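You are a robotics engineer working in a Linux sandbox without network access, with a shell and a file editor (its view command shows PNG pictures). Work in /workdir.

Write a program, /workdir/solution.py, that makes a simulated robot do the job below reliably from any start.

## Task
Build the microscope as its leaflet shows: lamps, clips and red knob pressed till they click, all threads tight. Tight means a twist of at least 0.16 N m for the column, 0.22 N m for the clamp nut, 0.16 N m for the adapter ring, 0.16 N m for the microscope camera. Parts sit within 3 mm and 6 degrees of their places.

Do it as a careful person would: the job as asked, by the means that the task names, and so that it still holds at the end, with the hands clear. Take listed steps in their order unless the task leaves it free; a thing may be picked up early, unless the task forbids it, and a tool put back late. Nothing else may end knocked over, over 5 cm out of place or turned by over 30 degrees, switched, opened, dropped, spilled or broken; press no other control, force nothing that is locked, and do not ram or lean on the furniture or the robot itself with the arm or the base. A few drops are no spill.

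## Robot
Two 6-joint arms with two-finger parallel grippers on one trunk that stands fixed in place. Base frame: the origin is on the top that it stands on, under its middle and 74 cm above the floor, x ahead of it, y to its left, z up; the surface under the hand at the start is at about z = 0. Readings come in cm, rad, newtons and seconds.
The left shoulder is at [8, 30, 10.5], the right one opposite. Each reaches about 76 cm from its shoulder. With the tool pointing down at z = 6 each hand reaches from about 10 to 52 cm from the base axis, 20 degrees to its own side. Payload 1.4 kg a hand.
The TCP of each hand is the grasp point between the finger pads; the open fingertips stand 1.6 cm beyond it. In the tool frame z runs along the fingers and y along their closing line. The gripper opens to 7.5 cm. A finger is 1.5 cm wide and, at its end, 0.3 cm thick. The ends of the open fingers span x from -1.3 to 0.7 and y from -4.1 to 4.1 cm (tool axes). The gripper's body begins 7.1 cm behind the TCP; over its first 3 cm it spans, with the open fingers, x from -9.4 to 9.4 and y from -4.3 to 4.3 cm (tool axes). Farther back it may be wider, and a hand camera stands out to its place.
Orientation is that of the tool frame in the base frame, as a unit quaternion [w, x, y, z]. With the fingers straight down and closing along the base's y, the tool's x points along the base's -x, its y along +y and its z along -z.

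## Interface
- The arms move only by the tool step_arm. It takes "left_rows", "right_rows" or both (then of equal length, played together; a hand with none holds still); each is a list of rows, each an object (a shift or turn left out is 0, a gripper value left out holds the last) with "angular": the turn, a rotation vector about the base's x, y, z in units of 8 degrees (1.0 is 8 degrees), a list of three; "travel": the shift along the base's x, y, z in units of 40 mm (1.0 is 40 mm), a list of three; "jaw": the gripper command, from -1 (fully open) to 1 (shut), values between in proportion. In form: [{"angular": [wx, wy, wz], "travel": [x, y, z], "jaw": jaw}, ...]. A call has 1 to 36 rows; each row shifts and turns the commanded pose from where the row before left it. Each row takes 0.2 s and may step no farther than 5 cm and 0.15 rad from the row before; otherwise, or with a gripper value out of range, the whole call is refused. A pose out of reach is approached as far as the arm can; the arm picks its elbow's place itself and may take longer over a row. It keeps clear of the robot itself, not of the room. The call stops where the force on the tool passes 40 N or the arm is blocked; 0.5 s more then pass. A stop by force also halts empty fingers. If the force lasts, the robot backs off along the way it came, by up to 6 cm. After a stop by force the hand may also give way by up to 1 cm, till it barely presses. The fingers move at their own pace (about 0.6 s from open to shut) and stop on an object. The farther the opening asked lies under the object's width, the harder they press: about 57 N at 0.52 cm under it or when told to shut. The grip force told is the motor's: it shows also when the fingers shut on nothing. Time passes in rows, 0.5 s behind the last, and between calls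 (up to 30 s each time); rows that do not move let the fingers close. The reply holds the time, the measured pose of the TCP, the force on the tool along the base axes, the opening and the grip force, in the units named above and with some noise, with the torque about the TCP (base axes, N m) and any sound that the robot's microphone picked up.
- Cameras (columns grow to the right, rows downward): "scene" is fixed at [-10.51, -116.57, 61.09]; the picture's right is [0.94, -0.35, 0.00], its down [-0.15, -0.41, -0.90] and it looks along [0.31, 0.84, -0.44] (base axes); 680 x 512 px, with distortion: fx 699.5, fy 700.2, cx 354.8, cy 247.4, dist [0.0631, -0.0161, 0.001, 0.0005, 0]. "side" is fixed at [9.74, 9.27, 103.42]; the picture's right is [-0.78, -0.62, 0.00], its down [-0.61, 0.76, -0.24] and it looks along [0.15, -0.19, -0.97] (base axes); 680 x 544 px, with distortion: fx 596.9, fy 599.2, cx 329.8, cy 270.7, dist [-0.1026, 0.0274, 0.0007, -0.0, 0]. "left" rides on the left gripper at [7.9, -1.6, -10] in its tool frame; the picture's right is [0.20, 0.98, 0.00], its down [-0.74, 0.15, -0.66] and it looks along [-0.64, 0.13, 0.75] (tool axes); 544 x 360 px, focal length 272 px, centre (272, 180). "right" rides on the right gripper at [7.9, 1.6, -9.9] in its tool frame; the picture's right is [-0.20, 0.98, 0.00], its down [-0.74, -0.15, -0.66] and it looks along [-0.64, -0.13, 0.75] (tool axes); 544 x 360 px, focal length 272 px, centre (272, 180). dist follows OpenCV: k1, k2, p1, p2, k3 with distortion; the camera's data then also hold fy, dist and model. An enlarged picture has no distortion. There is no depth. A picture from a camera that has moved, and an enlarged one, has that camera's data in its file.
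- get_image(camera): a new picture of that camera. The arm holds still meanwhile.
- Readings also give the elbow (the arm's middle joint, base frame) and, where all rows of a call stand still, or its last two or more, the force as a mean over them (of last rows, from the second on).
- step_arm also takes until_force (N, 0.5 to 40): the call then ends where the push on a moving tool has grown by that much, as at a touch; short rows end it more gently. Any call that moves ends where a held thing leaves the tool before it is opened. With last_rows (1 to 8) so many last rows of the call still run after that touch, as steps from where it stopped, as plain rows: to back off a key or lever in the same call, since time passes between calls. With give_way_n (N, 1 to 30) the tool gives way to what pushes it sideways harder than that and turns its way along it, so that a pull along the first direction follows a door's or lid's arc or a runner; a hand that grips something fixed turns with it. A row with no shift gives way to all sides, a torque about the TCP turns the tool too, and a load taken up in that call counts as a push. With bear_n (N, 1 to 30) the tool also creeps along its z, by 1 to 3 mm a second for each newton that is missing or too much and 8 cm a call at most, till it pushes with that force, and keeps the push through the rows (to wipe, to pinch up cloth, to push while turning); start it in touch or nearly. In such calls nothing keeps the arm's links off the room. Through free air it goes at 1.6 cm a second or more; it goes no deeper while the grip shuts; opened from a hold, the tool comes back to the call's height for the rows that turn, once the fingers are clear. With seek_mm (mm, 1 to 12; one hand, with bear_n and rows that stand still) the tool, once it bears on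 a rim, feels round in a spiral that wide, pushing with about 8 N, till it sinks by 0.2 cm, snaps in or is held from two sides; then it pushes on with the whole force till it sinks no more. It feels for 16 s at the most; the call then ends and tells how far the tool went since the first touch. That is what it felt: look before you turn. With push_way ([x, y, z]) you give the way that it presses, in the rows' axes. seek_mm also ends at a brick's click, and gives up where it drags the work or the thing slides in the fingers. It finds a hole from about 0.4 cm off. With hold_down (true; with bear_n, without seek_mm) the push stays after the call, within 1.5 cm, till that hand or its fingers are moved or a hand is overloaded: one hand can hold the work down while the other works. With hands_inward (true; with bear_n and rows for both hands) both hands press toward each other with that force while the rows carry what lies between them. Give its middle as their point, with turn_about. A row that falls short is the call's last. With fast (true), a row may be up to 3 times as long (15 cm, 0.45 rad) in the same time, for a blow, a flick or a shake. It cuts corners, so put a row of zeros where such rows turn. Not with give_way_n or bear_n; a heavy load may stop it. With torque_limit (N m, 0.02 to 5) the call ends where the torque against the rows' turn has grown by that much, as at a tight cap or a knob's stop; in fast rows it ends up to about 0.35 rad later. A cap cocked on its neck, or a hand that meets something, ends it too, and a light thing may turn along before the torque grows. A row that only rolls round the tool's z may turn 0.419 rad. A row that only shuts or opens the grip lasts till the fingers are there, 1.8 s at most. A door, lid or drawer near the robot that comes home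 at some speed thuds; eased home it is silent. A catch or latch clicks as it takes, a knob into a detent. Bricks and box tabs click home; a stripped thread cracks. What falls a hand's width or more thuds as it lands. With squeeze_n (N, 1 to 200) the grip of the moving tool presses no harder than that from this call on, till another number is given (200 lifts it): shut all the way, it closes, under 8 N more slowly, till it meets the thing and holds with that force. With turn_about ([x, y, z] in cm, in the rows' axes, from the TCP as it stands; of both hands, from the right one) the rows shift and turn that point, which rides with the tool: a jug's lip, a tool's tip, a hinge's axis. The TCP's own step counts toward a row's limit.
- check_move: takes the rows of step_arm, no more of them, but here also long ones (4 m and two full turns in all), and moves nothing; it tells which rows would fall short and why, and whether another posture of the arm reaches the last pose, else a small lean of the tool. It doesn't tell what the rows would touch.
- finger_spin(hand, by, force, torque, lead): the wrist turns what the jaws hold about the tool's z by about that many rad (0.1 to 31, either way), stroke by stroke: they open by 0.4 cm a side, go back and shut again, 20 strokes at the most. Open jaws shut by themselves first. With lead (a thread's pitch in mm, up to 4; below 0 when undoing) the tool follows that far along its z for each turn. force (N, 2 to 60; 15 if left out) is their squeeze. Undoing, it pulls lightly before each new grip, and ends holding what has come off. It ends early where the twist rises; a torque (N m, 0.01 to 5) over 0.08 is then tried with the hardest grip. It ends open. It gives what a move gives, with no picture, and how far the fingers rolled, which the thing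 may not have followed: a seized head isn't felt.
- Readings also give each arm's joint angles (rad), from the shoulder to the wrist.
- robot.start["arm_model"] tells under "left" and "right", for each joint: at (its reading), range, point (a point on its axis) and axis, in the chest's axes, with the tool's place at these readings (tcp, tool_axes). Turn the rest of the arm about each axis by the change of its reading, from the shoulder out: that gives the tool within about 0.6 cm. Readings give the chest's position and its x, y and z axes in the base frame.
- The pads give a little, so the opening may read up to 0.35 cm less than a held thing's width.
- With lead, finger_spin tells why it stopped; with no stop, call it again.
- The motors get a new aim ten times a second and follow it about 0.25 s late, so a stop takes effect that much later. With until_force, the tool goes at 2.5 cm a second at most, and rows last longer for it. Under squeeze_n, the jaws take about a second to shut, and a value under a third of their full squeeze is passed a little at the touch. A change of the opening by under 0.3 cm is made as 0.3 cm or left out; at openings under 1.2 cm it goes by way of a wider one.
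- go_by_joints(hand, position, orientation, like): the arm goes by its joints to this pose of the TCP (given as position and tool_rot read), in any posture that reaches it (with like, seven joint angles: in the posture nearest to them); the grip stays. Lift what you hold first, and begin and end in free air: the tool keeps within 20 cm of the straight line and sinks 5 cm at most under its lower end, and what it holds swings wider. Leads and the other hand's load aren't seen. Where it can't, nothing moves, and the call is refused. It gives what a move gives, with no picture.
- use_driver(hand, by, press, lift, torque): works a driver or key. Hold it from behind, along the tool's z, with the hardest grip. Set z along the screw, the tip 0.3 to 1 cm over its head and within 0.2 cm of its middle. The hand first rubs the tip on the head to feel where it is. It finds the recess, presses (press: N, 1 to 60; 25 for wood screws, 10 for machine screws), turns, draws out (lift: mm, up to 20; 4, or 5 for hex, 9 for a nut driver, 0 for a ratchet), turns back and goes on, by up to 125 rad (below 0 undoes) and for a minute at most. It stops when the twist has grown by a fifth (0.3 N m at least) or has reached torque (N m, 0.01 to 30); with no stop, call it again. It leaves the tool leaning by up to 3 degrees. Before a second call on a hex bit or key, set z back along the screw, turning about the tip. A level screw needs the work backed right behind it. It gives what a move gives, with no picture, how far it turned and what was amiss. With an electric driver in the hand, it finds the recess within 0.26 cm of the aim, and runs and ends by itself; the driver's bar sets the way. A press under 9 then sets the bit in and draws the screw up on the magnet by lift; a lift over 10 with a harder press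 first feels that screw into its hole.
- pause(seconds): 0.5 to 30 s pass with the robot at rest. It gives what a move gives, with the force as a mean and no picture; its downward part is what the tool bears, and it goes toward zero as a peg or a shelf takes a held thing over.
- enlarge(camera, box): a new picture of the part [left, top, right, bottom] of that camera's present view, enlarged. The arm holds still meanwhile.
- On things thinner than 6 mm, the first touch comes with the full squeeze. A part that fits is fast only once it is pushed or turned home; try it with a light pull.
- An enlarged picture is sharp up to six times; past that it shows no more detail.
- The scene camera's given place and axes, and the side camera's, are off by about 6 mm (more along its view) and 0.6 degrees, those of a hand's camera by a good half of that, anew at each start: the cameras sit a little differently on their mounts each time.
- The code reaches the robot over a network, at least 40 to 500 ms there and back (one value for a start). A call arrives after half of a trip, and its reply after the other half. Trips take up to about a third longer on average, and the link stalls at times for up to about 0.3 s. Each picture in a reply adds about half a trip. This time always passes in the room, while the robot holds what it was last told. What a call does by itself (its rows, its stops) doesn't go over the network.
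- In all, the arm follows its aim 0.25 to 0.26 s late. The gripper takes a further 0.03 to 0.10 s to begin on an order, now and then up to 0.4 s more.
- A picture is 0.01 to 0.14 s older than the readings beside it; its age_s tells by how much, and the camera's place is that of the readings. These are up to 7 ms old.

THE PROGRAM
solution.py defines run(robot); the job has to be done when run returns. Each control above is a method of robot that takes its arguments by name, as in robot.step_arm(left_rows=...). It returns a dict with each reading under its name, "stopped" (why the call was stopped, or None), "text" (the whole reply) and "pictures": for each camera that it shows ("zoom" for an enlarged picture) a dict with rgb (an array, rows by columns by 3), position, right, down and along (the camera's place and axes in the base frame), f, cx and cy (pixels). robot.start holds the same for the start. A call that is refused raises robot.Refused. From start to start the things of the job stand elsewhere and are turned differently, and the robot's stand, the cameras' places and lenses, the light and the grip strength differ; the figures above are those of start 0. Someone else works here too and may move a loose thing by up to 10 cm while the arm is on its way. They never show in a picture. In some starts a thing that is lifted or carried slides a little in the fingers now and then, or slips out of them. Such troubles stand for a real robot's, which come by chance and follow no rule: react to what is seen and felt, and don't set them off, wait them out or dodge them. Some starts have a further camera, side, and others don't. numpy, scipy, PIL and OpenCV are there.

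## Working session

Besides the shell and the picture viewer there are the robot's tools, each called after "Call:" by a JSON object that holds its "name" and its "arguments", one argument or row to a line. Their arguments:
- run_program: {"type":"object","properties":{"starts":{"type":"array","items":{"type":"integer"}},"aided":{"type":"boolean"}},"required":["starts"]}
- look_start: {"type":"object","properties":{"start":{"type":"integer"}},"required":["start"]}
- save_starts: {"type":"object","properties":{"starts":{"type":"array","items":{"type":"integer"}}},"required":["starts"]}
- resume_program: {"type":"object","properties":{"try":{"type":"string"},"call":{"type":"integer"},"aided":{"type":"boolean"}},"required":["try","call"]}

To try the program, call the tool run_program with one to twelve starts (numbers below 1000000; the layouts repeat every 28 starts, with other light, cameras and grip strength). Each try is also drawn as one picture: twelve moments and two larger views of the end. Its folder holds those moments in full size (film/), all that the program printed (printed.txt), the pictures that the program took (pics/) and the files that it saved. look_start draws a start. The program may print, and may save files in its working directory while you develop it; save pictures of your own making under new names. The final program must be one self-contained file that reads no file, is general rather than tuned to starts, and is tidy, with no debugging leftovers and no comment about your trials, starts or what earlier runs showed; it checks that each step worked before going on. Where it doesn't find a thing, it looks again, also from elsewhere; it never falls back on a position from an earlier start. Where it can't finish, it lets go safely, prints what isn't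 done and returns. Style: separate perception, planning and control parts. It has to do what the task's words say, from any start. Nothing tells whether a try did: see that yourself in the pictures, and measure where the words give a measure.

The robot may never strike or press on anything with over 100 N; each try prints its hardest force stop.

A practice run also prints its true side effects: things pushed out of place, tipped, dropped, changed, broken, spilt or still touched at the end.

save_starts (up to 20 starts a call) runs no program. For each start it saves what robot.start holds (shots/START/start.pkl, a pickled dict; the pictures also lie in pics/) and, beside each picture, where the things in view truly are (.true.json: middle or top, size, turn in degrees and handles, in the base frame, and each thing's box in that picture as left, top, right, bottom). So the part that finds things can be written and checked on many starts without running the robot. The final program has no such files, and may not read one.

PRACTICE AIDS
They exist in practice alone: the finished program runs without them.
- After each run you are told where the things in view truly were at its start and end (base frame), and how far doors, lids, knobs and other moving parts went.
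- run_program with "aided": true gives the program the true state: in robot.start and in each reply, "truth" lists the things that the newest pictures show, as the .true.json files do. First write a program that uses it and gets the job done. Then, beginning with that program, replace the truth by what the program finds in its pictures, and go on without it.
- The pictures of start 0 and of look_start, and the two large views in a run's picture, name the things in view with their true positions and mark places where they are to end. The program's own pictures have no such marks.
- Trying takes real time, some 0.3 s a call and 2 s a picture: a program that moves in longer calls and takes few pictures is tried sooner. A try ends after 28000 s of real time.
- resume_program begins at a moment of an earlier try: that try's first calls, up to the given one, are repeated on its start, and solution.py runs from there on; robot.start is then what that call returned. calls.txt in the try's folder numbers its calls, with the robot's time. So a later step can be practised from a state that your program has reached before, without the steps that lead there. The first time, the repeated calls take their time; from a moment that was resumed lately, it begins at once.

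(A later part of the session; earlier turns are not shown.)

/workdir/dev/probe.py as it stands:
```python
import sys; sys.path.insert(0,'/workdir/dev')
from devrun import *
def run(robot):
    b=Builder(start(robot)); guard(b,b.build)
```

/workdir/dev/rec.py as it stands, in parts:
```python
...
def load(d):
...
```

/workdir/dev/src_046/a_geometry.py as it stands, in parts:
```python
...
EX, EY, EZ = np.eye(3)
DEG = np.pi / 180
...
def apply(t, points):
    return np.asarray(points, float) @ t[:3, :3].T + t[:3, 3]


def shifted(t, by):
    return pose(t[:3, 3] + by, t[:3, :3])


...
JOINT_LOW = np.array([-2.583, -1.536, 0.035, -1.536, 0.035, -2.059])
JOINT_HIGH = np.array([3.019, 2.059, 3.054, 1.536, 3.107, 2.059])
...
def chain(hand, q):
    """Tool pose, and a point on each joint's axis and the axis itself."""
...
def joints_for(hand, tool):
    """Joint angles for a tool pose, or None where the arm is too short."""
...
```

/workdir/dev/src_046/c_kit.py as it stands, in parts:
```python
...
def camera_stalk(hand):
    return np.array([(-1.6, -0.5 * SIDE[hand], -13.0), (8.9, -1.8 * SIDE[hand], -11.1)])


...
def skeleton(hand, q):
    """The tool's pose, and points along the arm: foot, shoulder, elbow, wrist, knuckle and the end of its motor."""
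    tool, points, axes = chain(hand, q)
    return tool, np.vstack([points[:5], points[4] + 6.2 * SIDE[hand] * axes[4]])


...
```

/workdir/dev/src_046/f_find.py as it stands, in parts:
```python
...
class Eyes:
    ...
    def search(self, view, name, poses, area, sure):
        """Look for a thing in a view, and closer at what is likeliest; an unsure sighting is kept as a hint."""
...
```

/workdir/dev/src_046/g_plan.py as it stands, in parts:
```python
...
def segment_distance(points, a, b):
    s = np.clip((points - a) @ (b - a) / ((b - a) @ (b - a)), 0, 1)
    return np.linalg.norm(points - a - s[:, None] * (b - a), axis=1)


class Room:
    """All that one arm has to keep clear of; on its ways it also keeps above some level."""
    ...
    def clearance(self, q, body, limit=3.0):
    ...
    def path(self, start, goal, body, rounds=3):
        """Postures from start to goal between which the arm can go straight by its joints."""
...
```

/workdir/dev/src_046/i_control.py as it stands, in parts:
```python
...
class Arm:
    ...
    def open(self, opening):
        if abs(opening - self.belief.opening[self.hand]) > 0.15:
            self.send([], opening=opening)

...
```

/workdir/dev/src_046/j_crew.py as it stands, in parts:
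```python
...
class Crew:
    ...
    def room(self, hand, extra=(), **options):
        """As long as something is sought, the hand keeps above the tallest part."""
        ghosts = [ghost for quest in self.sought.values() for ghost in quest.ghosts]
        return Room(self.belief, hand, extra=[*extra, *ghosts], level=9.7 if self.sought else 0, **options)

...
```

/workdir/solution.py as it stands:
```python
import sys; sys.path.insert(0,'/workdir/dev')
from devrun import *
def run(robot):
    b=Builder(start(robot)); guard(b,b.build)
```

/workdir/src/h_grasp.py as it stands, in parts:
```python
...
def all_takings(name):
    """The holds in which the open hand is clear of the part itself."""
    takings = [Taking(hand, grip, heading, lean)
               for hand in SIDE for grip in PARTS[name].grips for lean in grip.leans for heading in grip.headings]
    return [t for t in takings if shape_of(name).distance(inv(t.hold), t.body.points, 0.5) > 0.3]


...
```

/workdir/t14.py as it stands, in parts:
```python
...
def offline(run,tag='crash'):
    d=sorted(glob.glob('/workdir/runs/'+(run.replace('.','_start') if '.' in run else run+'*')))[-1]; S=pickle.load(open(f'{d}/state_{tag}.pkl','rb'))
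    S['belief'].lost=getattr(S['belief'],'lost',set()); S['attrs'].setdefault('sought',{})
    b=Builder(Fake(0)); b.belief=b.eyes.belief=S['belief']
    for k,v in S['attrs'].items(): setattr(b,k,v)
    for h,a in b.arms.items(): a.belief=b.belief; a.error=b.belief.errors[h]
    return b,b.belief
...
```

```bash
cd /workdir && cat > t38.py <<'E'
from t14 import *
import a_geometry
for run in sys.argv[1:]:
    b,B=offline(run,'crash')
    for name in ('lamp 1','lamp 2'):
        place=B.place(name); room=Room(B,'right',other_arm=False); out=[]
        for t in all_takings(name):
            if t.hand!='right': continue
            tool=place@t.hold; q=joints_for('right',tool)
            if q is None: continue
            q2=joints_for('right',shifted(tool,EZ*2.5))
            lim=min((q-JOINT_LOW).min(),(JOINT_HIGH-q).min(),(q2-JOINT_LOW).min(),(JOINT_HIGH-q2).min())
            if lim<0: continue
            cl=room.clearance(q,t.body,0.6)
            if cl>-0.3:
                tl,j=skeleton('right',q); lens=apply(tl,camera_stalk('right')[1:])
                out.append((cl,t.lean/DEG,t.heading/DEG,lim,q[2]+0.3*q[3],q2[2]+.3*q2[3],segment_distance(lens,j[0],j[1])[0],q))
        print(run,name,len(out))
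        for o in sorted(out,key=lambda o:-o[0])[:14]: print('  cl %.2f lean %.0f head %.0f lim %.2f fold %.2f %.2f lens %.1f'%o[:-1],o[-1])
E
python t38.py 046.15 046.16; cat src/c_kit.py
```

```text
046.15 lamp 1 56
  cl 0.50 lean -35 head 276 lim 0.15 fold 3.03 2.99 lens 21.6 [-0.99 -0.6   2.81  0.73  0.96  1.91]
  cl 0.48 lean 42 head 96 lim 0.36 fold 2.89 2.83 lens 8.5 [-0.69 -0.68  2.7   0.64  0.95 -0.83]
  cl 0.46 lean 49 head 96 lim 0.29 fold 2.94 2.88 lens 8.7 [-0.81 -0.72  2.76  0.61  0.8  -0.9 ]
  cl 0.43 lean 35 head 96 lim 0.43 fold 2.83 2.77 lens 8.3 [-0.58 -0.61  2.63  0.69  1.09 -0.77]
  cl 0.39 lean -42 head 276 lim 0.18 fold 3.07 3.03 lens 20.4 [-1.1  -0.54  2.87  0.65  0.82  1.8 ]
  cl 0.27 lean 56 head 96 lim 0.23 fold 2.99 2.94 lens 9.0 [-0.92 -0.74  2.82  0.57  0.65 -0.98]
  cl 0.07 lean -28 head 276 lim 0.05 fold 2.99 2.94 lens 22.8 [-0.88 -0.61  2.75  0.79  1.09  2.01]
  cl -0.11 lean 21 head 96 lim 0.57 fold 2.72 2.66 lens 8.4 [-0.4  -0.44  2.49  0.78  1.32 -0.66]
  cl -0.12 lean -35 head 144 lim 0.31 fold 2.57 2.55 lens 17.9 [ 0.22  0.16  2.24  1.12  2.04 -0.82]
  cl -0.14 lean 28 head 96 lim 0.50 fold 2.78 2.72 lens 8.2 [-0.48 -0.53  2.56  0.73  1.21 -0.71]
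  cl -0.16 lean -35 head 96 lim 0.08 fold 2.32 2.30 lens 17.3 [-0.08  0.41  1.91  1.36  1.77 -0.32]
  cl -0.16 lean -35 head 84 lim 0.05 fold 2.28 2.26 lens 17.5 [-0.16  0.45  1.87  1.4   1.7  -0.21]
  cl -0.17 lean -14 head 48 lim 0.28 fold 2.42 2.38 lens 13.9 [-0.38  0.14  2.07  1.15  1.51  0.14]
  cl -0.17 lean -28 head 132 lim 0.29 fold 2.52 2.49 lens 17.2 [ 0.11  0.14  2.18  1.14  1.91 -0.76]
046.15 lamp 2 77
  cl 0.50 lean -35 head 276 lim 0.29 fold 2.87 2.84 lens 24.2 [-1.1  -0.31  2.67  0.66  0.94  1.77]
  cl 0.48 lean -28 head 276 lim 0.21 fold 2.84 2.80 lens 25.3 [-1.02 -0.34  2.62  0.73  1.07  1.85]
  cl 0.48 lean 42 head 96 lim 0.48 fold 2.76 2.71 lens 13.1 [-0.86 -0.42  2.57  0.64  0.88 -1.04]
  cl 0.47 lean -14 head 276 lim 0.05 fold 2.77 2.72 lens 27.2 [-0.84 -0.34  2.51  0.86  1.32  2.  ]
  cl 0.46 lean 49 head 96 lim 0.43 fold 2.80 2.76 lens 13.3 [-0.96 -0.43  2.62  0.6   0.74 -1.11]
  cl 0.46 lean 42 head 84 lim 0.40 fold 2.81 2.76 lens 10.2 [-0.81 -0.55  2.65  0.51  0.99 -0.75]
  cl 0.46 lean -21 head 276 lim 0.13 fold 2.80 2.76 lens 26.2 [-0.93 -0.35  2.57  0.8   1.2   1.93]
  cl 0.45 lean 49 head 84 lim 0.32 fold 2.86 2.81 lens 10.4 [-0.9  -0.61  2.73  0.44  0.86 -0.78]
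  cl 0.43 lean 35 head 96 lim 0.54 fold 2.72 2.67 lens 12.8 [-0.77 -0.4   2.51  0.68  1.02 -0.98]
  cl 0.34 lean 35 head 84 lim 0.48 fold 2.75 2.70 lens 10.1 [-0.72 -0.49  2.57  0.59  1.11 -0.71]
  cl 0.34 lean 0 head 72 lim 0.46 fold 2.44 2.40 lens 12.1 [-0.45 -0.    2.15  0.97  1.55 -0.34]
  cl 0.27 lean 7 head 72 lim 0.55 fold 2.51 2.46 lens 10.7 [-0.48 -0.11  2.24  0.88  1.5  -0.36]
  cl 0.27 lean 56 head 84 lim 0.24 fold 2.92 2.87 lens 10.8 [-1.   -0.64  2.81  0.34  0.72 -0.8 ]
  cl 0.25 lean 56 head 96 lim 0.38 fold 2.84 2.80 lens 13.7 [-1.05 -0.41  2.67  0.56  0.6  -1.19]
046.16 lamp 1 45
  cl 0.47 lean 42 head 96 lim 0.32 fold 2.85 2.79 lens 7.5 [-0.29 -0.68  2.74  0.36  1.31 -0.3 ]
  cl 0.46 lean 49 head 96 lim 0.21 fold 2.92 2.86 lens 7.8 [-0.34 -0.8   2.84  0.26  1.23 -0.3 ]
  cl 0.43 lean 35 head 96 lim 0.42 fold 2.77 2.72 lens 7.5 [-0.25 -0.56  2.63  0.46  1.37 -0.29]
  cl 0.29 lean 49 head 84 lim 0.19 fold 2.94 2.88 lens 7.6 [-0.18 -0.85  2.87  0.24  1.51 -0.05]
  cl 0.23 lean 56 head 84 lim 0.08 fold 3.02 2.96 lens 8.0 [-0.2  -0.99  2.97  0.15  1.49 -0.05]
  cl 0.23 lean 56 head 96 lim 0.11 fold 2.99 2.94 lens 8.2 [-0.4  -0.91  2.95  0.15  1.15 -0.3 ]
  cl 0.19 lean 35 head 84 lim 0.41 fold 2.78 2.72 lens 7.3 [-0.17 -0.59  2.65  0.44  1.53 -0.05]
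  cl 0.11 lean 42 head 84 lim 0.30 fold 2.86 2.80 lens 7.3 [-0.17 -0.72  2.76  0.34  1.52 -0.05]
  cl -0.06 lean 28 head 84 lim 0.51 fold 2.70 2.65 lens 7.6 [-0.16 -0.46  2.54  0.54  1.54 -0.05]
  cl -0.12 lean 28 head 96 lim 0.52 fold 2.70 2.64 lens 7.7 [-0.21 -0.45  2.53  0.56  1.42 -0.28]
  cl -0.14 lean -35 head 120 lim 0.05 fold 2.18 2.16 lens 20.3 [ 0.09  0.51  1.76  1.4   1.82 -0.36]
  cl -0.16 lean 21 head 84 lim 0.62 fold 2.63 2.58 lens 8.3 [-0.15 -0.33  2.43  0.64  1.55 -0.05]
  cl -0.16 lean 21 head 96 lim 0.63 fold 2.62 2.57 lens 8.4 [-0.18 -0.33  2.43  0.66  1.47 -0.26]
  cl -0.16 lean -35 head 144 lim 0.17 fold 2.31 2.29 lens 20.4 [ 0.23  0.4   1.93  1.27  1.97 -0.62]
from b_solids import *

# =====================================================================================
# The kit.  Each part's origin is where its main axis meets its seat; z is up, and
# seen from the front of the microscope x points right and y away.
# =====================================================================================

COLUMN_AT, STAGE_AT, KNOB_AT = (0.0, 7.5), (0.0, -2.5), (5.8, -8.5)
CLIPS_AT, LAMPS_AT = ((-2.2, 1.8), (2.2, 1.8)), ((-5.8, 4.2), (5.8, 4.2))
TRAY_LAMPS, TRAY_CLIPS = ((-7.25, 2.25), (-2.5, 2.25)), ((2.5, 3.25), (7.0, 3.25))
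TRAY_WASHER, TRAY_PLATE, TRAY_MONITOR, TRAY_COLUMN = (-6.2, -5.4), (2.0, -7.0), (3.0, 8.4), (-7.15, 8.1)
ARMS, ARM_LENGTH = ("lamp bracket", "focus arm", "screen bracket"), 10.0

SHAPES = {
    "base": Shape(
        slab((-8, 8), (-11, 11), (0.48, 2.0), 1.49, WHITE, 0.18),
        tube(3.05, 3.57, (2.0, 2.3), SLATE, STAGE_AT, 0.14),
        rod(1.7, (2.0, 2.58), STEEL, COLUMN_AT, 0.05), rod(0.48, (2.58, 4.05), STEEL, COLUMN_AT, 0.1),
        rod(0.8, (2.0, 2.28), STEEL, KNOB_AT), rod(0.3, (2.28, 3.32), STEEL, KNOB_AT, 0.12),
        *[tube(0.32, 0.8, (2.0, 3.19), BLACK, at, 0.12) for at in LAMPS_AT],
        *[tube(0.22, 0.6, (2.0, 2.87), STEEL, at, 0.1) for at in CLIPS_AT]),
    "tray": Shape(
        slab((-9.5, 9.5), (-10, 10), (0, 0.6), 0.3, WOOD),
        *[tube(0.35, 0.8, (0.6, 1.9), WOOD, at) for at in TRAY_LAMPS],
        *[tube(0.25, 0.59, (0.6, 1.6), WOOD, at) for at in TRAY_CLIPS],
        rod(1.05, (0.6, 1.5), WOOD, TRAY_WASHER), rod(2.1, (0.6, 1.5), WOOD, TRAY_PLATE)),
    "knob": Shape(rod(1.11, (0, 1.67), RED, bevel=0.14)),
    "plate": Shape(rod(2.99, (0, 0.56), BLACK)),
    "clip": Shape(
        rod(0.58, (0, 1.24), STEEL, bevel=0.1), rod(0.2, (-0.7, 0), STEEL),
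        Hull([(x, y, z + dz) for x in (-0.36, 0.36) for y, z in ((-0.4, 0.17), (-4.19, -0.12)) for dz in (-0.01, 0)],
             STEEL)),
    "lamp": Shape(
        rod(0.74, (0, 2.4), BLACK, bevel=0.14), rod(0.3, (-1.0, 0), BRASS), rod(0.26, (2.4, 4.61), BLACK),
        wire((0, 0, 4.61), (0, -0.3, 5.02), 0.26, BLACK), wire((0, -0.3, 5.02), (0, -1.0, 5.31), 0.26, BLACK),
        Lathe([(0, 0), (0.45, 0), (0.74, 0.29), (0.74, 1.98), (0.6, 1.98), (0, 1.98)], BLACK, (0, -1.0, 5.31),
              rot(EX * 120 * DEG), paint={4: WHITE})),
    "column": Shape(Lathe([(0, 0), (1.41, 0), (1.41, 4.97), (1.0, 4.97), (1.0, 17.98), (0.7, 18.28), (0.38, 18.28),
                           (0.38, 19.86), (0.3, 19.98), (0, 19.98)], STEEL)),
    "collar": Shape(tube(1.05, 1.78, (0, 1.18), BLUE)),
    "lamp bracket": Shape(
        tube(1.04, 1.7, (0, 1.96), SLATE), box((-1.0, 1.0), (-6.8, -1.4), (0, 1.12), SLATE),
        Lathe([(2.28, 0), (3.3, 0), (3.3, 0.95), (3.0, 0.95), (2.86, 0.78), (2.86, 0.28), (2.28, 0.28), (2.28, 0)],
              SLATE, (0, -ARM_LENGTH, 0))),
    "spacer": Shape(tube(1.04, 1.5, (0, 4.47), BLACK)),
    "ring light": Shape(Lathe([(1.5, 0), (2.8, 0), (2.8, 2.19), (2.5, 2.19), (2.1, 2.19), (1.8, 2.19), (1.5, 1.88),
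                               (1.5, 0)], WHITE, paint={3: BLACK})),
    "focus arm": Shape(
        tube(1.04, 1.8, (0, 3.96), WHITE), box((-1.48, 1.48), (-7.75, -1.55), (0, 2.93), WHITE),
        tube(1.94, 2.6, (0, 2.96), WHITE, (0, -ARM_LENGTH), 0.17),
        *[Lathe([(0, 1.48), (1.31, 1.48), (1.31, 2.65), (1.16, 2.8), (0, 2.8)], BLACK, (0, -4.5, 1.48),
                rot(EY * s * np.pi / 2)) for s in (-1, 1)]),
    "screen bracket": Shape(
        tube(1.04, 1.7, (0, 1.56), BLACK), box((1.3, 15.43), (-1.15, 1.15), (0, 0.66), BLACK),
        *[box((3.5, 15.43), y, (0.66, 1.76), BLACK) for y in ((-1.15, -0.74), (0.74, 1.15))],
        *[box(x, (-1.15, 1.15), (0.66, 1.76), BLACK) for x in ((3.5, 3.92), (15.02, 15.43))]),
    "washer": Shape(tube(0.45, 1.5, (0, 0.28), BRASS)),
    "nut": Shape(Lathe([(0, 0), (1.19, 0), (1.19, 0.8), (1.8, 0.8), (1.8, 2.08), (1.6, 2.28), (0, 2.28)], BLACK)),
    "lens": Shape(Lathe([(0, 0), (1.5, 0), (1.5, 1.0), (1.9, 1.42), (1.9, 1.86), (1.9, 2.08), (1.9, 5.97), (2.2, 5.97),
                         (2.2, 6.48), (1.71, 6.48), (1.71, 8.89), (1.21, 8.89), (1.21, 9.34), (1.09, 9.46),
                         (0.9, 9.46), (0, 9.46)], BLACK,
                        paint={4: BRASS, 6: STEEL, 7: STEEL, 8: STEEL, 11: STEEL, 12: STEEL, 13: STEEL})),
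    "adapter": Shape(Lathe([(0, 0), (1.78, 0), (1.78, 1.78), (1.2, 1.78), (1.2, 2.23), (1.09, 2.35), (0.88, 2.35),
                            (0, 2.35)], PEWTER, paint={6: SOOT})),
    "camera": Shape(
        rod(1.69, (0, 0.79), BLACK), pebble(2.39, (0.79, 4.19), 0.3, BLUE),
        *[box((-1.87, 1.87), (y - 0.1, y + 0.1), (4.15, 4.21), BLACK) for y in 0.6 * np.arange(-2.5, 3)]),
    "monitor": Shape(box((-5.45, 5.45), (-0.7, 0.7), (0, 7.15), STEEL),
                     box((-4.98, 4.98), (-0.72, -0.7), (1.75, 6.75), BLACK)),
}


# How the parts on the tray stand on it, and how the others lie on the table: yaw and its range either way.
ON_TRAY = {
    "plate": upright(*TRAY_PLATE, 1.5), "washer": upright(*TRAY_WASHER, 1.5), "column": upright(*TRAY_COLUMN, 0.6),
    "monitor": upright(*TRAY_MONITOR, 0.8),
    **{f"lamp {i + 1}": upright(*at, 1.9) for i, at in enumerate(TRAY_LAMPS)},
    **{f"clip {i + 1}": upright(*at, 1.6) for i, at in enumerate(TRAY_CLIPS)}}
ON_TABLE = {"base": (-90, 24), "tray": (-90, 24), "focus arm": (-90, 30), "lamp bracket": (-90, 30),
            "screen bracket": (-90, 36), "ring light": (0, 0), "lens": (0, 0), "camera": (0, 87), "collar": (0, 0),
            "knob": (0, 0), "spacer": (0, 0), "nut": (0, 0), "adapter": (0, 0)}


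def kind(name):
    return name.rstrip(" 12")


def shape_of(name):
    return SHAPES[kind(name)]


@lru_cache(32)
def is_round(name):
    return all(isinstance(s, Lathe) and np.allclose(s.frame, np.eye(4)) for s in shape_of(name).solids)


def height_of(name):
    return shape_of(name).skin(1.0)[:, 2].max()


@lru_cache(32)
def has_no_top(name):
    """Whether a part is the same upside down."""
    skin = shape_of(name).skin(0.3) * (1, 1, -1) + EZ * height_of(name)
    return is_round(name) and np.abs(shape_of(name).solids[0].distance(skin)).max() < 0.01


def shows_yaw(name):
    return not is_round(name)


def laid_out(name):
    """The poses in which a thing may stand at the start."""
    middle, wide = ON_TABLE[name]
    return [[upright(0, 0, 0, yaw * DEG) for yaw in np.arange(middle - wide, middle + wide + 1, 6)]]


def stable_sides(name):
    """The directions in a part that may point down when it lies on the table."""
    skin = shape_of(name).skin(0.3)
    hull, sides = ConvexHull(skin), []
    corners = skin[hull.vertices] - skin.mean(0)
    for normal in sorted(hull.equations[:, :3], key=lambda normal: (corners @ normal).max()):
        down = unit((np.hypot(*normal[:2]), 0, normal[2])) if is_round(name) else normal
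        rocked = [frame_along((0, 0, 0), down)[:3, :3] @ unit((np.cos(a), np.sin(a), 4)) for a in np.arange(12) * 30 * DEG]
        if all(down @ side < 0.9 for side in sides) and (corners @ np.transpose(rocked)).max(0).min() > 0.995 * (corners @ down).max():
            sides.append(down)
    return sorted([side for side in sides if side[2] < 0.99 or not has_no_top(name)], key=lambda side: side[2])


def any_way(name):
    """The poses in which a thing may lie: for each side that it can rest on, its turns about the vertical."""
    skin = shape_of(name).skin(0.3)
    poses = []
    for down in [-EZ] if name in ("base", "tray") else stable_sides(name):
        turn = Rotation.align_vectors([-EZ], [down])[0].as_matrix()
        rest = pose(-EZ * (skin @ turn[2]).min() * (name != "base"), turn)
        yaws = [0] if is_round(name) and abs(down[2]) > 0.99 else np.arange(0, 360, 6) * DEG
        poses.append([upright(0, 0, 0, yaw) @ rest for yaw in yaws])
    return poses


# =====================================================================================
# The robot's own shape.  Hand parts are in the tool frame.
# =====================================================================================

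OPEN = 7.5
FINGER_TIP = [(0.61, 0, 1.44), (0.61, 0.29, 1.44), (-0.57, 0, 1.44), (-0.57, 0.29, 1.44)]
FINGER_WAIST = [(0.5, 0.04, -0.84), (0.5, 0.73, -0.84), (-2.53, 0.04, -0.84), (-2.53, 0.45, -0.84)]
FINGER_ROOT = [(0.71, 0.38, -5.7), (0.71, 2.49, -5.7), (-7.17, 0.44, -5.7), (-7.17, 1.68, -5.7)]
CAMERA_MOUNT = {
    "left": pose((7.896, -1.64, -10.035), Rotation.from_matrix(np.transpose(
        [(0.203, 0.9792, 0), (-0.7385, 0.1531, -0.6566), (-0.643, 0.1332, 0.7542)])).as_matrix()),
    "right": pose((7.901, 1.629, -9.914), Rotation.from_matrix(np.transpose(
        [(-0.2027, 0.9792, 0), (-0.7385, -0.1529, -0.6567), (-0.6431, -0.1331, 0.7542)])).as_matrix())}
LINK_RADIUS = 3.6
MAST = Shape(rod(5.0, (0, 8), BLACK), rod(2.8, (8, 60), BLACK))


def camera_stalk(hand):
    return np.array([(-1.6, -0.5 * SIDE[hand], -13.0), (8.9, -1.8 * SIDE[hand], -11.1)])


@lru_cache(64)
def fingers_shape(opening):
    return Shape(*[Hull((np.array(corners) + (0, opening / 2, 0)) * (1, side, 1), BLACK) for side in (-1, 1)
                   for corners in (FINGER_TIP + FINGER_WAIST, FINGER_WAIST + FINGER_ROOT)])


@lru_cache(64)
def palm_shape(opening):
    half = max(4.7, opening / 2 + 2.6)
    return Shape(box((-9.4, 0.9), (-half, half), (-8.5, -5.3), BLACK), rod(2.9, (-19.5, -8.5), BLACK, (-4.4, 0)),
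                 box((-9.4, -7.3), (-2, 2), (-11.5, -8.5), BLACK))


@lru_cache(2)
def camera_shape(hand):
    root, end = camera_stalk(hand)
    return Shape(wire(root, end, 0.7, BLACK), wire(end - (1.5, 0, 0), end + (1.5, 0, 0), 1.8, BLACK))


@lru_cache(8)
def link_shape(length):
    return Shape(rod(LINK_RADIUS, (-3, length + 3), BLACK))


def skeleton(hand, q):
    """The tool's pose, and points along the arm: foot, shoulder, elbow, wrist, knuckle and the end of its motor."""
    tool, points, axes = chain(hand, q)
    return tool, np.vstack([points[:5], points[4] + 6.2 * SIDE[hand] * axes[4]])


def link_things(hand, q):
    """The links of an arm as (shape, place) pairs."""
    points = skeleton(hand, q)[1]
    return [(link_shape(round(np.linalg.norm(b - a))), frame_along(a, b)) for a, b in zip(points, points[1:])]Traceback (most recent call last):
  File "/workdir/t38.py", line 12, in <module>
    lim=min((q-JOINT_LOW).min(),(JOINT_HIGH-q).min(),(q2-JOINT_LOW).min(),(JOINT_HIGH-q2).min())
                                                      ~~^~~~~~~~~~
TypeError: unsupported operand type(s) for -: 'NoneType' and 'float'
```

```bash
cd /workdir && cat t35.py; grep -rl "check_move" --include=*.py . | head; ls runs | tr '\n' ' ' | cut -c1-1500
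```

```text
import sys,glob,os,re; sys.path[:0]=['/workdir/dev','/workdir/src']
from rec import *
from m_build import *
np.set_printoptions(suppress=True,precision=2,linewidth=200)
def feats(h,q):
    tool,j=skeleton(h,q); lens=apply(tool,camera_stalk(h)[1:])
    return q[2],segment_distance(lens,j[0],j[1])[0],segment_distance(lens,j[1],j[2])[0],np.linalg.norm(j[3]-j[1]),segment_distance(j[4:6],j[1],j[2]).min()
ok=[]
for d in sorted(glob.glob('/workdir/runs/0[34]*')):
    if not os.path.exists(d+'/rec.pkl'): continue
    try: L=load(d)
    except Exception: continue
    for n,name,kw,rep in L:
        if name!='step_arm': continue
        h='left' if 'left_rows' in kw else 'right'
        if h+'_joint angles' not in rep: continue
        q=np.delete(rep[h+'_joint angles'],2); f=feats(h,q)
        if "robot's body" in rep['text']: print(os.path.basename(d),n,h,np.array(f))
        else: ok.append(f)
ok=np.array(ok); print(len(ok))
print(np.sort(ok[:,0])[::-1][:60]); print(np.sort(ok[:,1])[:40]); print(np.sort(ok[:,2])[:20])
seen=set()
for d in sorted(glob.glob('/workdir/runs/0[34]*')):
    if not os.path.exists(d+'/rec.pkl'): continue
    try: L=load(d)
    except Exception: continue
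    for n,name,kw,rep in L:
        if name!='step_arm': continue
        h='left' if 'left_rows' in kw else 'right'
        if h+'_joint angles' not in rep: continue
        q=np.delete(rep[h+'_joint angles'],2); f=feats(h,q); key=(h,*np.round(q/0.3)); bad="robot's body" in rep['text']
        if bad or (q[2]>2.62 or f[1]<8.2) and key not in seen:
            seen.add(key); print('BAD' if bad else '   ',os.path.basename(d)[:3],n,h[0],q,np.array(f[1:]),np.round(rep[h+'_position']),round(rep[h+'_finger_gap'],1))
./runs/004_start2/solution.py
003_start2 004_start2 006_start2 007_start1 007_start27 007_start6 008_start6 009_start6 010_start0 010_start19 010_start26 011_start0 012_start0 013_start0 014_start0 015_start0 016_start0 017_start0 018_start0 019_start0 020_start0 021_start0 022_start0 023_start0 024_start0 025_start0 026_start0 027_start0 028_start0 029_start1 029_start2 029_start3 029_start4 030_start1 031_start1 032_start1 033_start1 034_start1 035_start1 036_start1 037_start1 038_start1 039_start1 040_start1 041_start1 042_start1 043_start1 044_start1 045_start10 045_start11 045_start5 045_start7 045_start8 045_start9 046_start12 046_start13 046_start14 046_start15 046_start16 046_start17 046_start18 046_start20 046_start21 046_start22 
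```

```bash
cd /workdir && cat dev/rec.py; cat dev/stops.py; python t35.py 2>&1 | tail -40
```

```text
"""dev only: record every call"""
import pickle, time, numpy as np, cv2, os
class Rec:
    def __init__(s, robot):
        s._r=robot; s.start=robot.start; s.Refused=robot.Refused; s.f=open('rec.pkl','wb'); s.n=0
        os.makedirs('im',exist_ok=True); s._save('start',{},robot.start)
    def _save(s,name,kw,r):
        d=dict(r); d['pictures']={}
        for c,p in r.get('pictures',{}).items():
            p=dict(p); fn=f'im/{s.n:04d}_{c}.jpg'; cv2.imwrite(fn,p.pop('rgb')[:,:,::-1],[cv2.IMWRITE_JPEG_QUALITY,98,cv2.IMWRITE_JPEG_SAMPLING_FACTOR,cv2.IMWRITE_JPEG_SAMPLING_FACTOR_444]); p['file']=fn; d['pictures'][c]=p
        pickle.dump((s.n,name,kw,d),s.f); s.f.flush(); s.n+=1
    def note(s,**kw):
        pickle.dump((s.n,'note',kw,{}),s.f); s.f.flush()
    def __getattr__(s,name):
        f=getattr(s._r,name)
        def g(**kw):
            r=f(**kw); s._save(name,kw,r); return r
        return g
def load(d):
    out=[]
    with open(d+'/rec.pkl','rb') as f:
        while True:
            try: e=pickle.load(f)
            except EOFError: break
            for p in e[3].get('pictures',{}).values(): p['file']=d+'/'+p['file']
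            out.append(e)
    return out
def pic(p):
    p=dict(p); p['rgb']=cv2.imread(p['file'])[:,:,::-1].copy(); return p
"""python dev/stops.py RUN.START ...: calls that fell short"""
import sys,glob,os,re; sys.path[:0]=['/workdir/dev','/workdir/src']
from rec import *
np.set_printoptions(suppress=True,precision=2,linewidth=200)
for r in sys.argv[1:]:
  for d in sorted(glob.glob('/workdir/runs/'+(r.replace('.','_start') if '.' in r else r+'*'))):
    n0=int(open(d+'/n0').read()) if os.path.exists(d+'/n0') else 0; Q={}
    for n,name,kw,rep in load(d):
        if name=='note': continue
        for h in('left','right'):
            if h+'_joint angles' in rep: Q[h]=np.delete(rep[h+'_joint angles'],2),np.array(rep[h+'_position'])
        t=[l for l in rep.get('text','').split('\n') if 'out of reach' in l or 'stopped in' in l or 'heard' in l and not re.search('snap|click',l)]
        if t:
            h='left' if 'left_rows' in kw else 'right'
            print(os.path.basename(d)[9:],n+n0,h,len(kw.get(h+'_rows',[])),re.sub(r'.*out of reach','',t[0])[:170],*Q[h],'other',Q['left' if h=='right' else 'right'][1])
    046 663 r [ 0.36 -0.37  2.92 -1.06  1.53 -1.46] [26.81 26.81 11.99 18.45] [ 40. -21.  20.] 3.0
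    046 672 r [ 0.34 -0.45  2.85 -0.87  1.49 -1.59] [28.28 28.28 13.69 19.66] [ 41. -21.  22.] 1.7
    046 768 r [ 0.34 -0.78  2.94 -0.63  1.49 -1.59] [24.86 24.86 11.39 16.34] [ 37. -22.  22.] 2.7
    046 1029 r [-0.17 -0.65  2.9  -0.71  0.95  1.54] [21.43 21.23 12.44 17.79] [ 35. -22.  21.] 3.0
    046 1032 r [-0.1  -0.51  2.87 -0.82  1.02  1.54] [22.96 22.7  13.21 19.03] [ 37. -21.  21.] 3.0
    046 1074 r [-0.22 -0.44  2.84 -0.87  0.83  1.53] [21.42 20.82 13.86 19.83] [ 37. -22.  21.] 2.7
    046 1092 r [-0.36 -0.26  2.7  -0.83  0.09 -1.65] [36.32 36.32 17.37 23.04] [ 39. -25.  21.] 3.1
    046 1100 r [-0.17 -0.17  2.66 -0.94  0.24 -1.62] [38.07 37.95 18.19 23.93] [ 41. -21.  21.] 3.1
    046 1124 r [-0.18 -0.1   2.64 -1.02  0.2  -1.59] [39.   38.64 18.77 24.45] [ 41. -21.  21.] 1.7
    046 1132 r [-0.17 -0.1   2.67 -1.1   0.23 -1.55] [38.49 38.13 18.04 23.88] [ 41. -21.  21.] 1.7
    046 1175 r [-0.27 -0.14  2.69 -1.05  0.13 -1.6 ] [37.71 37.49 17.54 23.47] [ 40. -23.  21.] 2.7
    046 77 r [-0.45 -0.36  2.32  1.01  1.6   0.01] [ 7.74  6.7  26.09 20.55] [ 21. -38.   7.] 7.5
    046 533 l [ 0.24 -0.61  2.64  0.34  1.06 -0.39] [10.26 10.31 18.65 18.16] [28. 18.  7.] 4.3
    046 634 r [ 0.33 -0.49  2.44  0.66  1.6  -0.02] [ 7.95  7.95 23.37 20.65] [ 28. -23.   7.] 4.9
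    046 639 r [ 0.33 -0.45  2.6   0.46  1.59 -0.03] [ 7.87  7.96 19.68 18.38] [ 28. -23.   3.] 4.9
    046 640 r [ 0.32 -0.44  2.61  0.44  1.59 -0.03] [ 7.98  8.1  19.56 18.35] [ 28. -23.   3.] 4.9
    046 774 r [-0.19 -0.34  2.98 -1.05  0.93  1.71] [20.92 20.28 10.42 16.85] [ 36. -22.  17.] 3.1
    046 905 l [-0.21 -0.52  2.65 -0.16  0.91 -0.23] [17.39 17.39 18.43 21.25] [38. 27. 13.] 4.6
    046 910 l [-0.23 -0.4   2.81 -0.43  0.89 -0.24] [18.15 18.52 14.73 18.9 ] [38. 27.  9.] 4.6
    046 1155 r [-0.31 -0.79  2.94 -0.47  0.45 -1.59] [27.33 27.33 11.34 15.54] [ 34. -25.  19.] 3.1
    046 1158 r [-0.18 -0.67  2.93 -0.58  0.56 -1.59] [28.37 28.37 11.64 16.35] [ 36. -24.  18.] 3.1
    046 1160 r [-0.07 -0.58  2.9  -0.65  0.67 -1.58] [29.32 29.32 12.27 17.33] [ 37. -22.  18.] 3.1
    046 1171 r [-0.14 -0.38  2.81 -0.75  0.49 -1.6 ] [32.79 32.79 14.55 20.13] [ 39. -22.  18.] 1.7
    046 1174 r [-0.15 -0.37  2.8  -0.74  0.47 -1.61] [33.12 33.12 14.85 20.41] [ 39. -22.  18.] 1.7
    046 1178 r [-0.15 -0.37  2.8  -0.75  0.47 -1.61] [33.14 33.14 14.82 20.41] [ 39. -22.  18.] 1.7
    046 1263 r [-0.36 -0.47  2.86 -0.7   0.27 -1.62] [31.34 31.34 13.39 18.77] [ 37. -26.  19.] 2.7
    046 512 r [ 0.47 -0.52  2.63  0.5   1.8   0.38] [ 9.96 10.03 19.03 17.36] [ 26. -22.   3.] 4.9
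    046 645 l [-0.17 -0.21  2.43  0.83  1.61  0.22] [ 7.91  7.91 23.7  19.72] [23. 33.  2.] 4.9
    046 692 r [-0.21 -0.17  2.99 -1.46  0.38 -1.26] [30.59 30.59 10.09 16.77] [ 37. -22.  17.] 3.1
    046 695 r [-0.13 -0.2   2.98 -1.38  0.45 -1.3 ] [30.73 30.73 10.39 17.28] [ 37. -21.  18.] 3.1
    046 697 r [-0.06 -0.2   2.96 -1.34  0.53 -1.32] [31.27 31.27 10.99 17.83] [ 38. -20.  18.] 3.1
    046 800 l [-0.13 -0.44  2.68 -0.09  0.69 -0.49] [17.55 17.66 17.68 20.05] [35. 22. 10.] 4.9
    046 802 l [-0.13 -0.37  2.75 -0.22  0.69 -0.49] [18.04 18.51 16.15 19.24] [35. 22.  8.] 4.9
    046 1050 r [-0.04 -0.81  2.94 -0.52  1.12  1.58] [21.92 21.92 11.39 15.81] [ 34. -20.  20.] 3.1
    046 1068 r [-0.05 -0.44  2.85 -0.81  1.02  1.57] [23.38 23.06 13.51 19.3 ] [ 37. -19.  20.] 1.7
    046 1203 r [ 1.25 -0.9   2.81 -0.17  2.25  0.11] [15.82 15.82 14.7  17.34] [24. -8. 17.] 6.1
    046 811 r [-0.26 -0.51  2.87 -0.73  0.72  1.5 ] [19.47 18.9  13.21 18.69] [ 35. -22.  19.] 2.7
    046 816 l [ 0.65 -0.42  2.65 -0.07  2.5   0.52] [21.26 21.26 18.53 20.84] [36. 22. 11.] 4.9
    046 818 l [ 0.65 -0.36  2.71 -0.2   2.5   0.52] [21.87 22.03 17.05 20.08] [36. 22.  9.] 4.9
    046 1135 l [ 1.38 -0.17  2.62 -0.62  2.24  0.19] [26.79 26.79 19.1  24.03] [22. -4. 12.] 7.5
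```

```bash
cd /workdir && grep -n -B3 -A6 check_move runs/004_start2/solution.py | head -50; grep -n -i -A3 "check" runs/004_start2/printed.txt | cut -c1-600 | head -30; python t35.py 2>&1 | grep BAD
```

```text
14-    t=time.time()
15-    r=robot.pause(seconds=5); print('dt',time.time()-t, r['text'])
16-    t=time.time()
17:    r=robot.check_move(left_rows=[{'travel':[0,0,0.5]}]*10); print('dt',time.time()-t, r['text'], r.keys())
18-    t=time.time()
19-    r=robot.enlarge(camera='left',box=[200,100,300,200]); print('dt',time.time()-t, r['text'], r['pictures']['zoom']['rgb'].shape)
BAD 045 838 l [ 0.92 -0.91  2.75  0.41  1.94  0.3 ] [ 9.05  9.21 16.05 14.78] [23. 16.  8.] 4.3
BAD 045 653 r [-0.2  -0.49  2.48  0.78  1.36 -0.43] [ 6.21  6.21 22.59 18.97] [ 25. -32.   6.] 4.3
BAD 045 1127 l [-0.35 -0.7   2.7   0.86  1.05 -1.  ] [ 7.79  8.23 17.34 12.95] [21. 30.  3.] 4.9
BAD 045 1237 l [ 0.53 -0.73  2.52  0.84  1.83  0.31] [ 6.07  6.07 21.47 17.45] [23. 24.  8.] 6.1
BAD 045 855 l [ 0.48 -0.66  2.7   0.53  1.86  0.33] [ 7.74  8.1  17.2  15.15] [25. 24.  3.] 4.9
BAD 045 963 l [ 1.23 -0.8   2.67  0.86  2.25  0.91] [ 9.81  9.97 17.97 13.63] [18. 19.  6.] 6.2
```

```bash
cd /workdir && grep -n -A4 "^dt" runs/004_start2/printed.txt | cut -c1-500 | head -30; cat > solution.py <<'E'
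import sys; sys.path.insert(0,'/workdir/dev')
from devrun import *
def run(robot):
    h='right'; s=robot.start; q0=np.delete(s[h+'_joint angles'],2); T0=chain(h,q0)[0]
    for q in ([-0.69,-0.68,2.7,0.64,0.95,-0.83],[-0.99,-0.6,2.81,0.73,0.96,1.91],[-0.2,-0.49,2.48,0.78,1.36,-0.43],[0,-0.6,2.9,0.9,1.57,0]):
        q=np.array(q); Ts=[chain(h,q0+t*(q-q0))[0] for t in np.linspace(0,1,30)]
        t=time.time(); r=robot.check_move(right_rows=[row(a,b) for a,b in zip(Ts,Ts[1:])]); print(time.time()-t,r['text'],list(r))
E
```

```text
5:dt 0.5106861591339111 ['stopped', 'text', 'time', 'left_position', 'left_tool_rot', 'left_ft_force', 'left_ft_torque', 'left_finger_gap', 'left_finger_force', 'left_joint angles', 'left_elbow', 'right_position', 'right_tool_rot', 'right_ft_force', 'right_ft_torque', 'right_finger_gap', 'right_finger_force', 'right_joint angles', 'right_elbow', "left joints allow a turn about the tool's z of", 'chest position', 'chest axes', 'truth', 'pictures'] [] <class 'dict'>
6-time: 1.0
7-left_position: [39.99, 29.58, 12.82]
8-left_tool_rot: [-0.003, 0.001, 1.0, -0.003]
9-left_ft_force: [-1.2, 0.0, -1.0]
--
26:dt 0.5046660900115967 ['stopped', 'text', 'time', 'left_position', 'left_tool_rot', 'left_ft_force', 'left_ft_torque', 'left_finger_gap', 'left_finger_force', 'left_joint angles', 'left_elbow', 'right_position', 'right_tool_rot', 'right_ft_force', 'right_ft_torque', 'right_finger_gap', 'right_finger_force', 'right_joint angles', 'right_elbow', "left joints allow a turn about the tool's z of", 'chest position', 'chest axes', 'truth', 'pictures'] [] <class 'dict'>
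27-time: 2.0
28-left_position: [39.94, 29.64, 14.81]
29-left_tool_rot: [-0.004, 0.0, 1.0, -0.003]
30-left_ft_force: [-3.3, 0.3, -1.6]
--
47:dt 0.41097474098205566 ['stopped', 'text', 'time', 'left_position', 'left_tool_rot', 'left_ft_force', 'left_ft_torque', 'left_finger_gap', 'left_finger_force', 'left_joint angles', 'left_elbow', 'left hand out of reach, approached as far as the arm can', 'right_position', 'right_tool_rot', 'right_ft_force', 'right_ft_torque', 'right_finger_gap', 'right_finger_force', 'right_joint angles', 'right_elbow', "left joints allow a turn about the tool's z of", 'chest position', 'chest axes', 'truth',
48-time: 2.8
49-left_position: [40.02, 29.69, 15.01]
50-left_tool_rot: [-0.002, 0.0, 1.0, -0.003]
51-left_ft_force: [1.8, 0.0, 0.9]
--
69:dt 0.3461170196533203 taken ['stopped', 'text', 'taken', 'truth', 'pictures']
70:dt 2.1146414279937744 time: 8.5
71-left_position: [40.0, 29.68, 14.99]
72-left_tool_rot: [-0.003, 0.0, 1.0, -0.003]
73-left_ft_force: [-0.1, 0.1, 0.0]
74-left_mean force: [-0.72, -0.04, -0.17]
--
91:dt 0.3137037754058838 left hand would fall short: row 1, 2, 3, 4, 5, 6, 7, 8, 9, 10 (row 1: joint 4 at its end (1 is at the shoulder); short by 1.9 cm and 0.0 rad; no clear posture reaches the last pose from here) dict_keys(['stopped', 'text', 'left hand would fall short', 'truth', 'pictures'])
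92:dt 0.29842185974121094 3.60 times; it has an f, cx and cy of its own (360, 544, 3)
```

Call:
{"name": "run_program", "arguments": {
  "starts": [15]
}}

```text
start 15: the program ran to its end; ended at 0 s after 4 calls; force stops 0; side effects: none; picture: runs/047_start15/film.png
truly, at the start (base frame, cm): microscope base middle [31.6, -10.4, 2.0], turned -90.0 degrees; stage plate middle [18.5, -46.4, 1.8], turned -78.0 degrees; collar middle [19.9, 11.2, 0.6], turned -103.0 degrees; lamp bracket middle [24.8, 3.7, 1.0], turned -92.0 degrees; ring light middle [38.4, -26.7, 1.1], turned -86.0 degrees; spacer tube middle [13.7, -1.0, 2.3], turned -124.0 degrees; focus arm middle [20.4, -24.8, 2.0], turned -108.0 degrees; screen bracket middle [39.2, 7.9, 0.9], turned -88.0 degrees; brass washer middle [18.3, -38.0, 1.7], turned -78.0 degrees; zoom lens middle [26.3, 17.8, 4.8], turned -77.0 degrees; small monitor middle [33.7, -44.1, 4.4], turned -78.0 degrees; stage clip middle [26.8, -45.1, 1.9], turned -78.0 degrees; spot lamp middle [24.3, -35.7, 4.4], turned -78.0 degrees; stage clip middle [27.7, -49.5, 1.9], turned -78.0 degrees; spot lamp middle [25.3, -40.3, 4.4], turned -78.0 degrees; dimmer knob middle [33.9, 12.5, 0.9], turned -108.0 degrees
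truly, at the end (base frame, cm): microscope base middle [31.6, -10.4, 2.0], turned -90.0 degrees; stage plate middle [18.5, -46.4, 1.8], turned -78.0 degrees; collar middle [19.9, 11.2, 0.6], turned -103.0 degrees; lamp bracket middle [24.8, 3.7, 1.0], turned -92.0 degrees; ring light middle [38.4, -26.7, 1.1], turned -86.0 degrees; spacer tube middle [13.7, -1.0, 2.3], turned -124.0 degrees; focus arm middle [20.4, -24.8, 2.0], turned -108.0 degrees; screen bracket middle [39.2, 7.9, 0.9], turned -88.0 degrees; brass washer middle [18.3, -38.0, 1.7], turned -78.0 degrees; zoom lens middle [26.3, 17.8, 4.8], turned -77.0 degrees; small monitor middle [33.7, -44.1, 4.4], turned -78.0 degrees; stage clip middle [26.8, -45.1, 1.9], turned -78.0 degrees; spot lamp middle [24.3, -35.7, 4.4], turned -78.0 degrees; stage clip middle [27.7, -49.5, 1.9], turned -78.0 degrees; spot lamp middle [25.3, -40.3, 4.4], turned -78.0 degrees; dimmer knob middle [33.9, 12.5, 0.9], turned -108.0 degrees
0.11420083045959473 right hand would fall short: row 29 (row 29: the arm would meet the robot's body; short by 0.7 cm and 0.017 rad; no clear posture reaches the last pose from here; it does with the tool turned by [-0.175, 0.14, -0.122] rad about the base axes) ['stopped', 'text', 'right hand would fall short', 'pictures']
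0.08964061737060547 every row is in reach ['stopped', 'text', 'every row is in reach', 'pictures']
0.08752846717834473 every row is in reach ['stopped', 'text', 'every row is in reach', 'pictures']
0.14153480529785156 right hand would fall short: row 19, 20, 21, 22, 23, 24, 25, 26, 27, 28, 29 (row 19: the arm would meet the robot's body; short by 0.5 cm and 0.0 rad; no clear posture reaches the last pose from here) ['stopped', 'text', 'right hand would fall short', 'pictures']
```

```bash
cd /workdir && cat > solution.py <<'E'
import sys; sys.path.insert(0,'/workdir/dev')
from devrun import *
def run(robot):
    s=robot.start; R=np.random.default_rng(1); out=[]; t0=time.time()
    while len(out)<2400 and time.time()-t0<500:
        h=('right','left')[len(out)%2]; q0=np.delete(s[h+'_joint angles'],2)
        q=R.uniform((-1.2,-1.3,2.2,-0.9,0.15,-2),(1.3,0.2,3.04,1.5,2.95,2))
        if q[2]+0.3*q[3]<2.75 and R.uniform()<0.9 or not -3<chain(h,q)[0][2,3]<28: continue
        qs=[q0+t*(q-q0) for t in np.r_[np.linspace(0,0.6,11),np.linspace(0.6,1,27)[1:]]]; Ts=[chain(h,x)[0] for x in qs]
        try: r=robot.check_move(**{h+'_rows':[row(a,b) for a,b in zip(Ts,Ts[1:])]})
        except robot.Refused as e: continue
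        out.append((h,np.array(qs),r['text']))
    pickle.dump(out,open('/workdir/selfcol.pkl','wb')); print(len(out))
E
```

```text
(no output)
```

Call:
{"name": "run_program", "arguments": {
  "starts": [15]
}}

```text
start 15: the program ran to its end; ended at 166 s after 2400 calls; force stops 0; side effects: none; picture: runs/048_start15/film.png
truly, at the start (base frame, cm): microscope base middle [31.6, -10.4, 2.0], turned -90.0 degrees; stage plate middle [18.5, -46.4, 1.8], turned -78.0 degrees; collar middle [19.9, 11.2, 0.6], turned -103.0 degrees; lamp bracket middle [24.8, 3.7, 1.0], turned -92.0 degrees; ring light middle [38.4, -26.7, 1.1], turned -86.0 degrees; spacer tube middle [13.7, -1.0, 2.3], turned -124.0 degrees; focus arm middle [20.4, -24.8, 2.0], turned -108.0 degrees; screen bracket middle [39.2, 7.9, 0.9], turned -88.0 degrees; brass washer middle [18.3, -38.0, 1.7], turned -78.0 degrees; zoom lens middle [26.3, 17.8, 4.8], turned -77.0 degrees; small monitor middle [33.7, -44.1, 4.4], turned -78.0 degrees; stage clip middle [26.8, -45.1, 1.9], turned -78.0 degrees; spot lamp middle [24.3, -35.7, 4.4], turned -78.0 degrees; stage clip middle [27.7, -49.5, 1.9], turned -78.0 degrees; spot lamp middle [25.3, -40.3, 4.4], turned -78.0 degrees; dimmer knob middle [33.9, 12.5, 0.9], turned -108.0 degrees
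truly, at the end (base frame, cm): microscope base middle [31.6, -10.4, 2.0], turned -90.0 degrees; stage plate middle [18.5, -46.4, 1.8], turned -78.0 degrees; collar middle [19.9, 11.2, 0.6], turned -103.0 degrees; lamp bracket middle [24.8, 3.7, 1.0], turned -92.0 degrees; ring light middle [38.4, -26.7, 1.1], turned -86.0 degrees; spacer tube middle [13.7, -1.0, 2.3], turned -124.0 degrees; focus arm middle [20.4, -24.8, 2.0], turned -108.0 degrees; screen bracket middle [39.2, 7.9, 0.9], turned -88.0 degrees; brass washer middle [18.3, -38.0, 1.7], turned -78.0 degrees; zoom lens middle [26.3, 17.8, 4.8], turned -77.0 degrees; small monitor middle [33.7, -44.1, 4.4], turned -78.0 degrees; stage clip middle [26.8, -45.1, 1.9], turned -78.0 degrees; spot lamp middle [24.3, -35.7, 4.4], turned -78.0 degrees; stage clip middle [27.7, -49.5, 1.9], turned -78.0 degrees; spot lamp middle [25.3, -40.3, 4.4], turned -78.0 degrees; dimmer knob middle [33.9, 12.5, 0.9], turned -108.0 degrees
2400
```

```bash
cd /workdir && cp dev/probe.py solution.py && cat > t39.py <<'E'
import sys,pickle,re; sys.path[:0]=['dev','src']
from m_build import *
from collections import Counter
np.set_printoptions(suppress=True,precision=2,linewidth=200)
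D=pickle.load(open('selfcol.pkl','rb')); free=[];hit=[];C=Counter()
for h,qs,t in D:
    m=re.search(r"\(row (\d+): (.*?); short by ([\d.]+) cm and ([\d.]+) rad",t)
    if not m: free+=[(h,q) for q in qs[12::3]]; C['ok']+=1; continue
    k=int(m[1]); C[m[2]]+=1
    free+=[(h,q) for q in qs[max(k-7,0):k:2][::-1]]+[(h,qs[k-1])]
    if "robot's body" in m[2]: hit.append((h,qs[k],qs[k-1],float(m[3]),float(m[4])))
def feats(h,q):
    tool,j=skeleton(h,q); st=apply(tool,camera_stalk(h)); F={}
    mv=dict(lens=st[1:],wrist=j[3:4],knuckle=j[4:5],motor=j[5:6],palm=apply(tool,[(-4.4,0,-8.5)]),rack=apply(tool,[(-8.4,0,-9)]),tcp=tool[None,:3,3])
    for n,p in mv.items():
        F[n+'-foot']=segment_distance(p,j[0],j[1])[0]; F[n+'-upper']=segment_distance(p,j[1],j[2])[0]
        if n in('lens','rack','tcp'): F[n+'-fore']=segment_distance(p,j[2],j[3])[0]
        F[n+'-mast']=np.hypot(*p[0,:2])
    return F
if __name__=='__main__':
    print(C,len(free),len(hit))
    FF=[feats(*f) for f in free]; HF=[feats(*f[:2]) for f in hit]; keys=list(FF[0])
    A=np.array([[f[k] for k in keys] for f in FF]); H=np.array([[f[k] for k in keys] for f in HF])
    for i,k in enumerate(keys): 
        lo=np.sort(A[:,i])[[0,5,30]]; print(k,lo,'hits under 30th',(H[:,i]<lo[2]).sum())
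    pickle.dump((keys,A,H,free,hit),open('/tmp/sc.pkl','wb'))
E
python t39.py
```

```text
Counter({'ok': 1374, "the arm would meet the robot's body": 1026}) 17496 1026
lens-foot [0.47 1.46 3.95] hits under 30th 1
lens-upper [0.48 1.65 3.25] hits under 30th 2
lens-fore [7.04 7.62 8.31] hits under 30th 0
lens-mast [4.62 6.88 9.1 ] hits under 30th 2
wrist-foot [8.86 8.95 9.18] hits under 30th 1
wrist-upper [8.46 8.55 8.76] hits under 30th 1
wrist-mast [16.79 18.35 19.27] hits under 30th 2
knuckle-foot [2.93 5.83 7.45] hits under 30th 20
knuckle-upper [2.93 5.83 7.45] hits under 30th 21
knuckle-mast [16.7  17.6  18.91] hits under 30th 5
motor-foot [ 7.62 10.68 12.34] hits under 30th 9
motor-upper [ 7.62 10.68 12.4 ] hits under 30th 9
motor-mast [15.   16.14 17.34] hits under 30th 2
palm-foot [7.36 8.32 9.25] hits under 30th 12
palm-upper [7.4  8.32 9.27] hits under 30th 13
palm-mast [10.55 11.8  13.5 ] hits under 30th 7
rack-foot [6.03 7.11 7.69] hits under 30th 9
rack-upper [6.82 7.25 8.06] hits under 30th 10
rack-fore [ 9.47  9.6  10.07] hits under 30th 3
rack-mast [ 9.95 10.97 13.28] hits under 30th 3
tcp-foot [4.44 4.85 6.04] hits under 30th 23
tcp-upper [5.25 5.61 6.75] hits under 30th 22
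tcp-fore [18.09 18.31 18.62] hits under 30th 4
tcp-mast [3.52 4.41 6.57] hits under 30th 7
```

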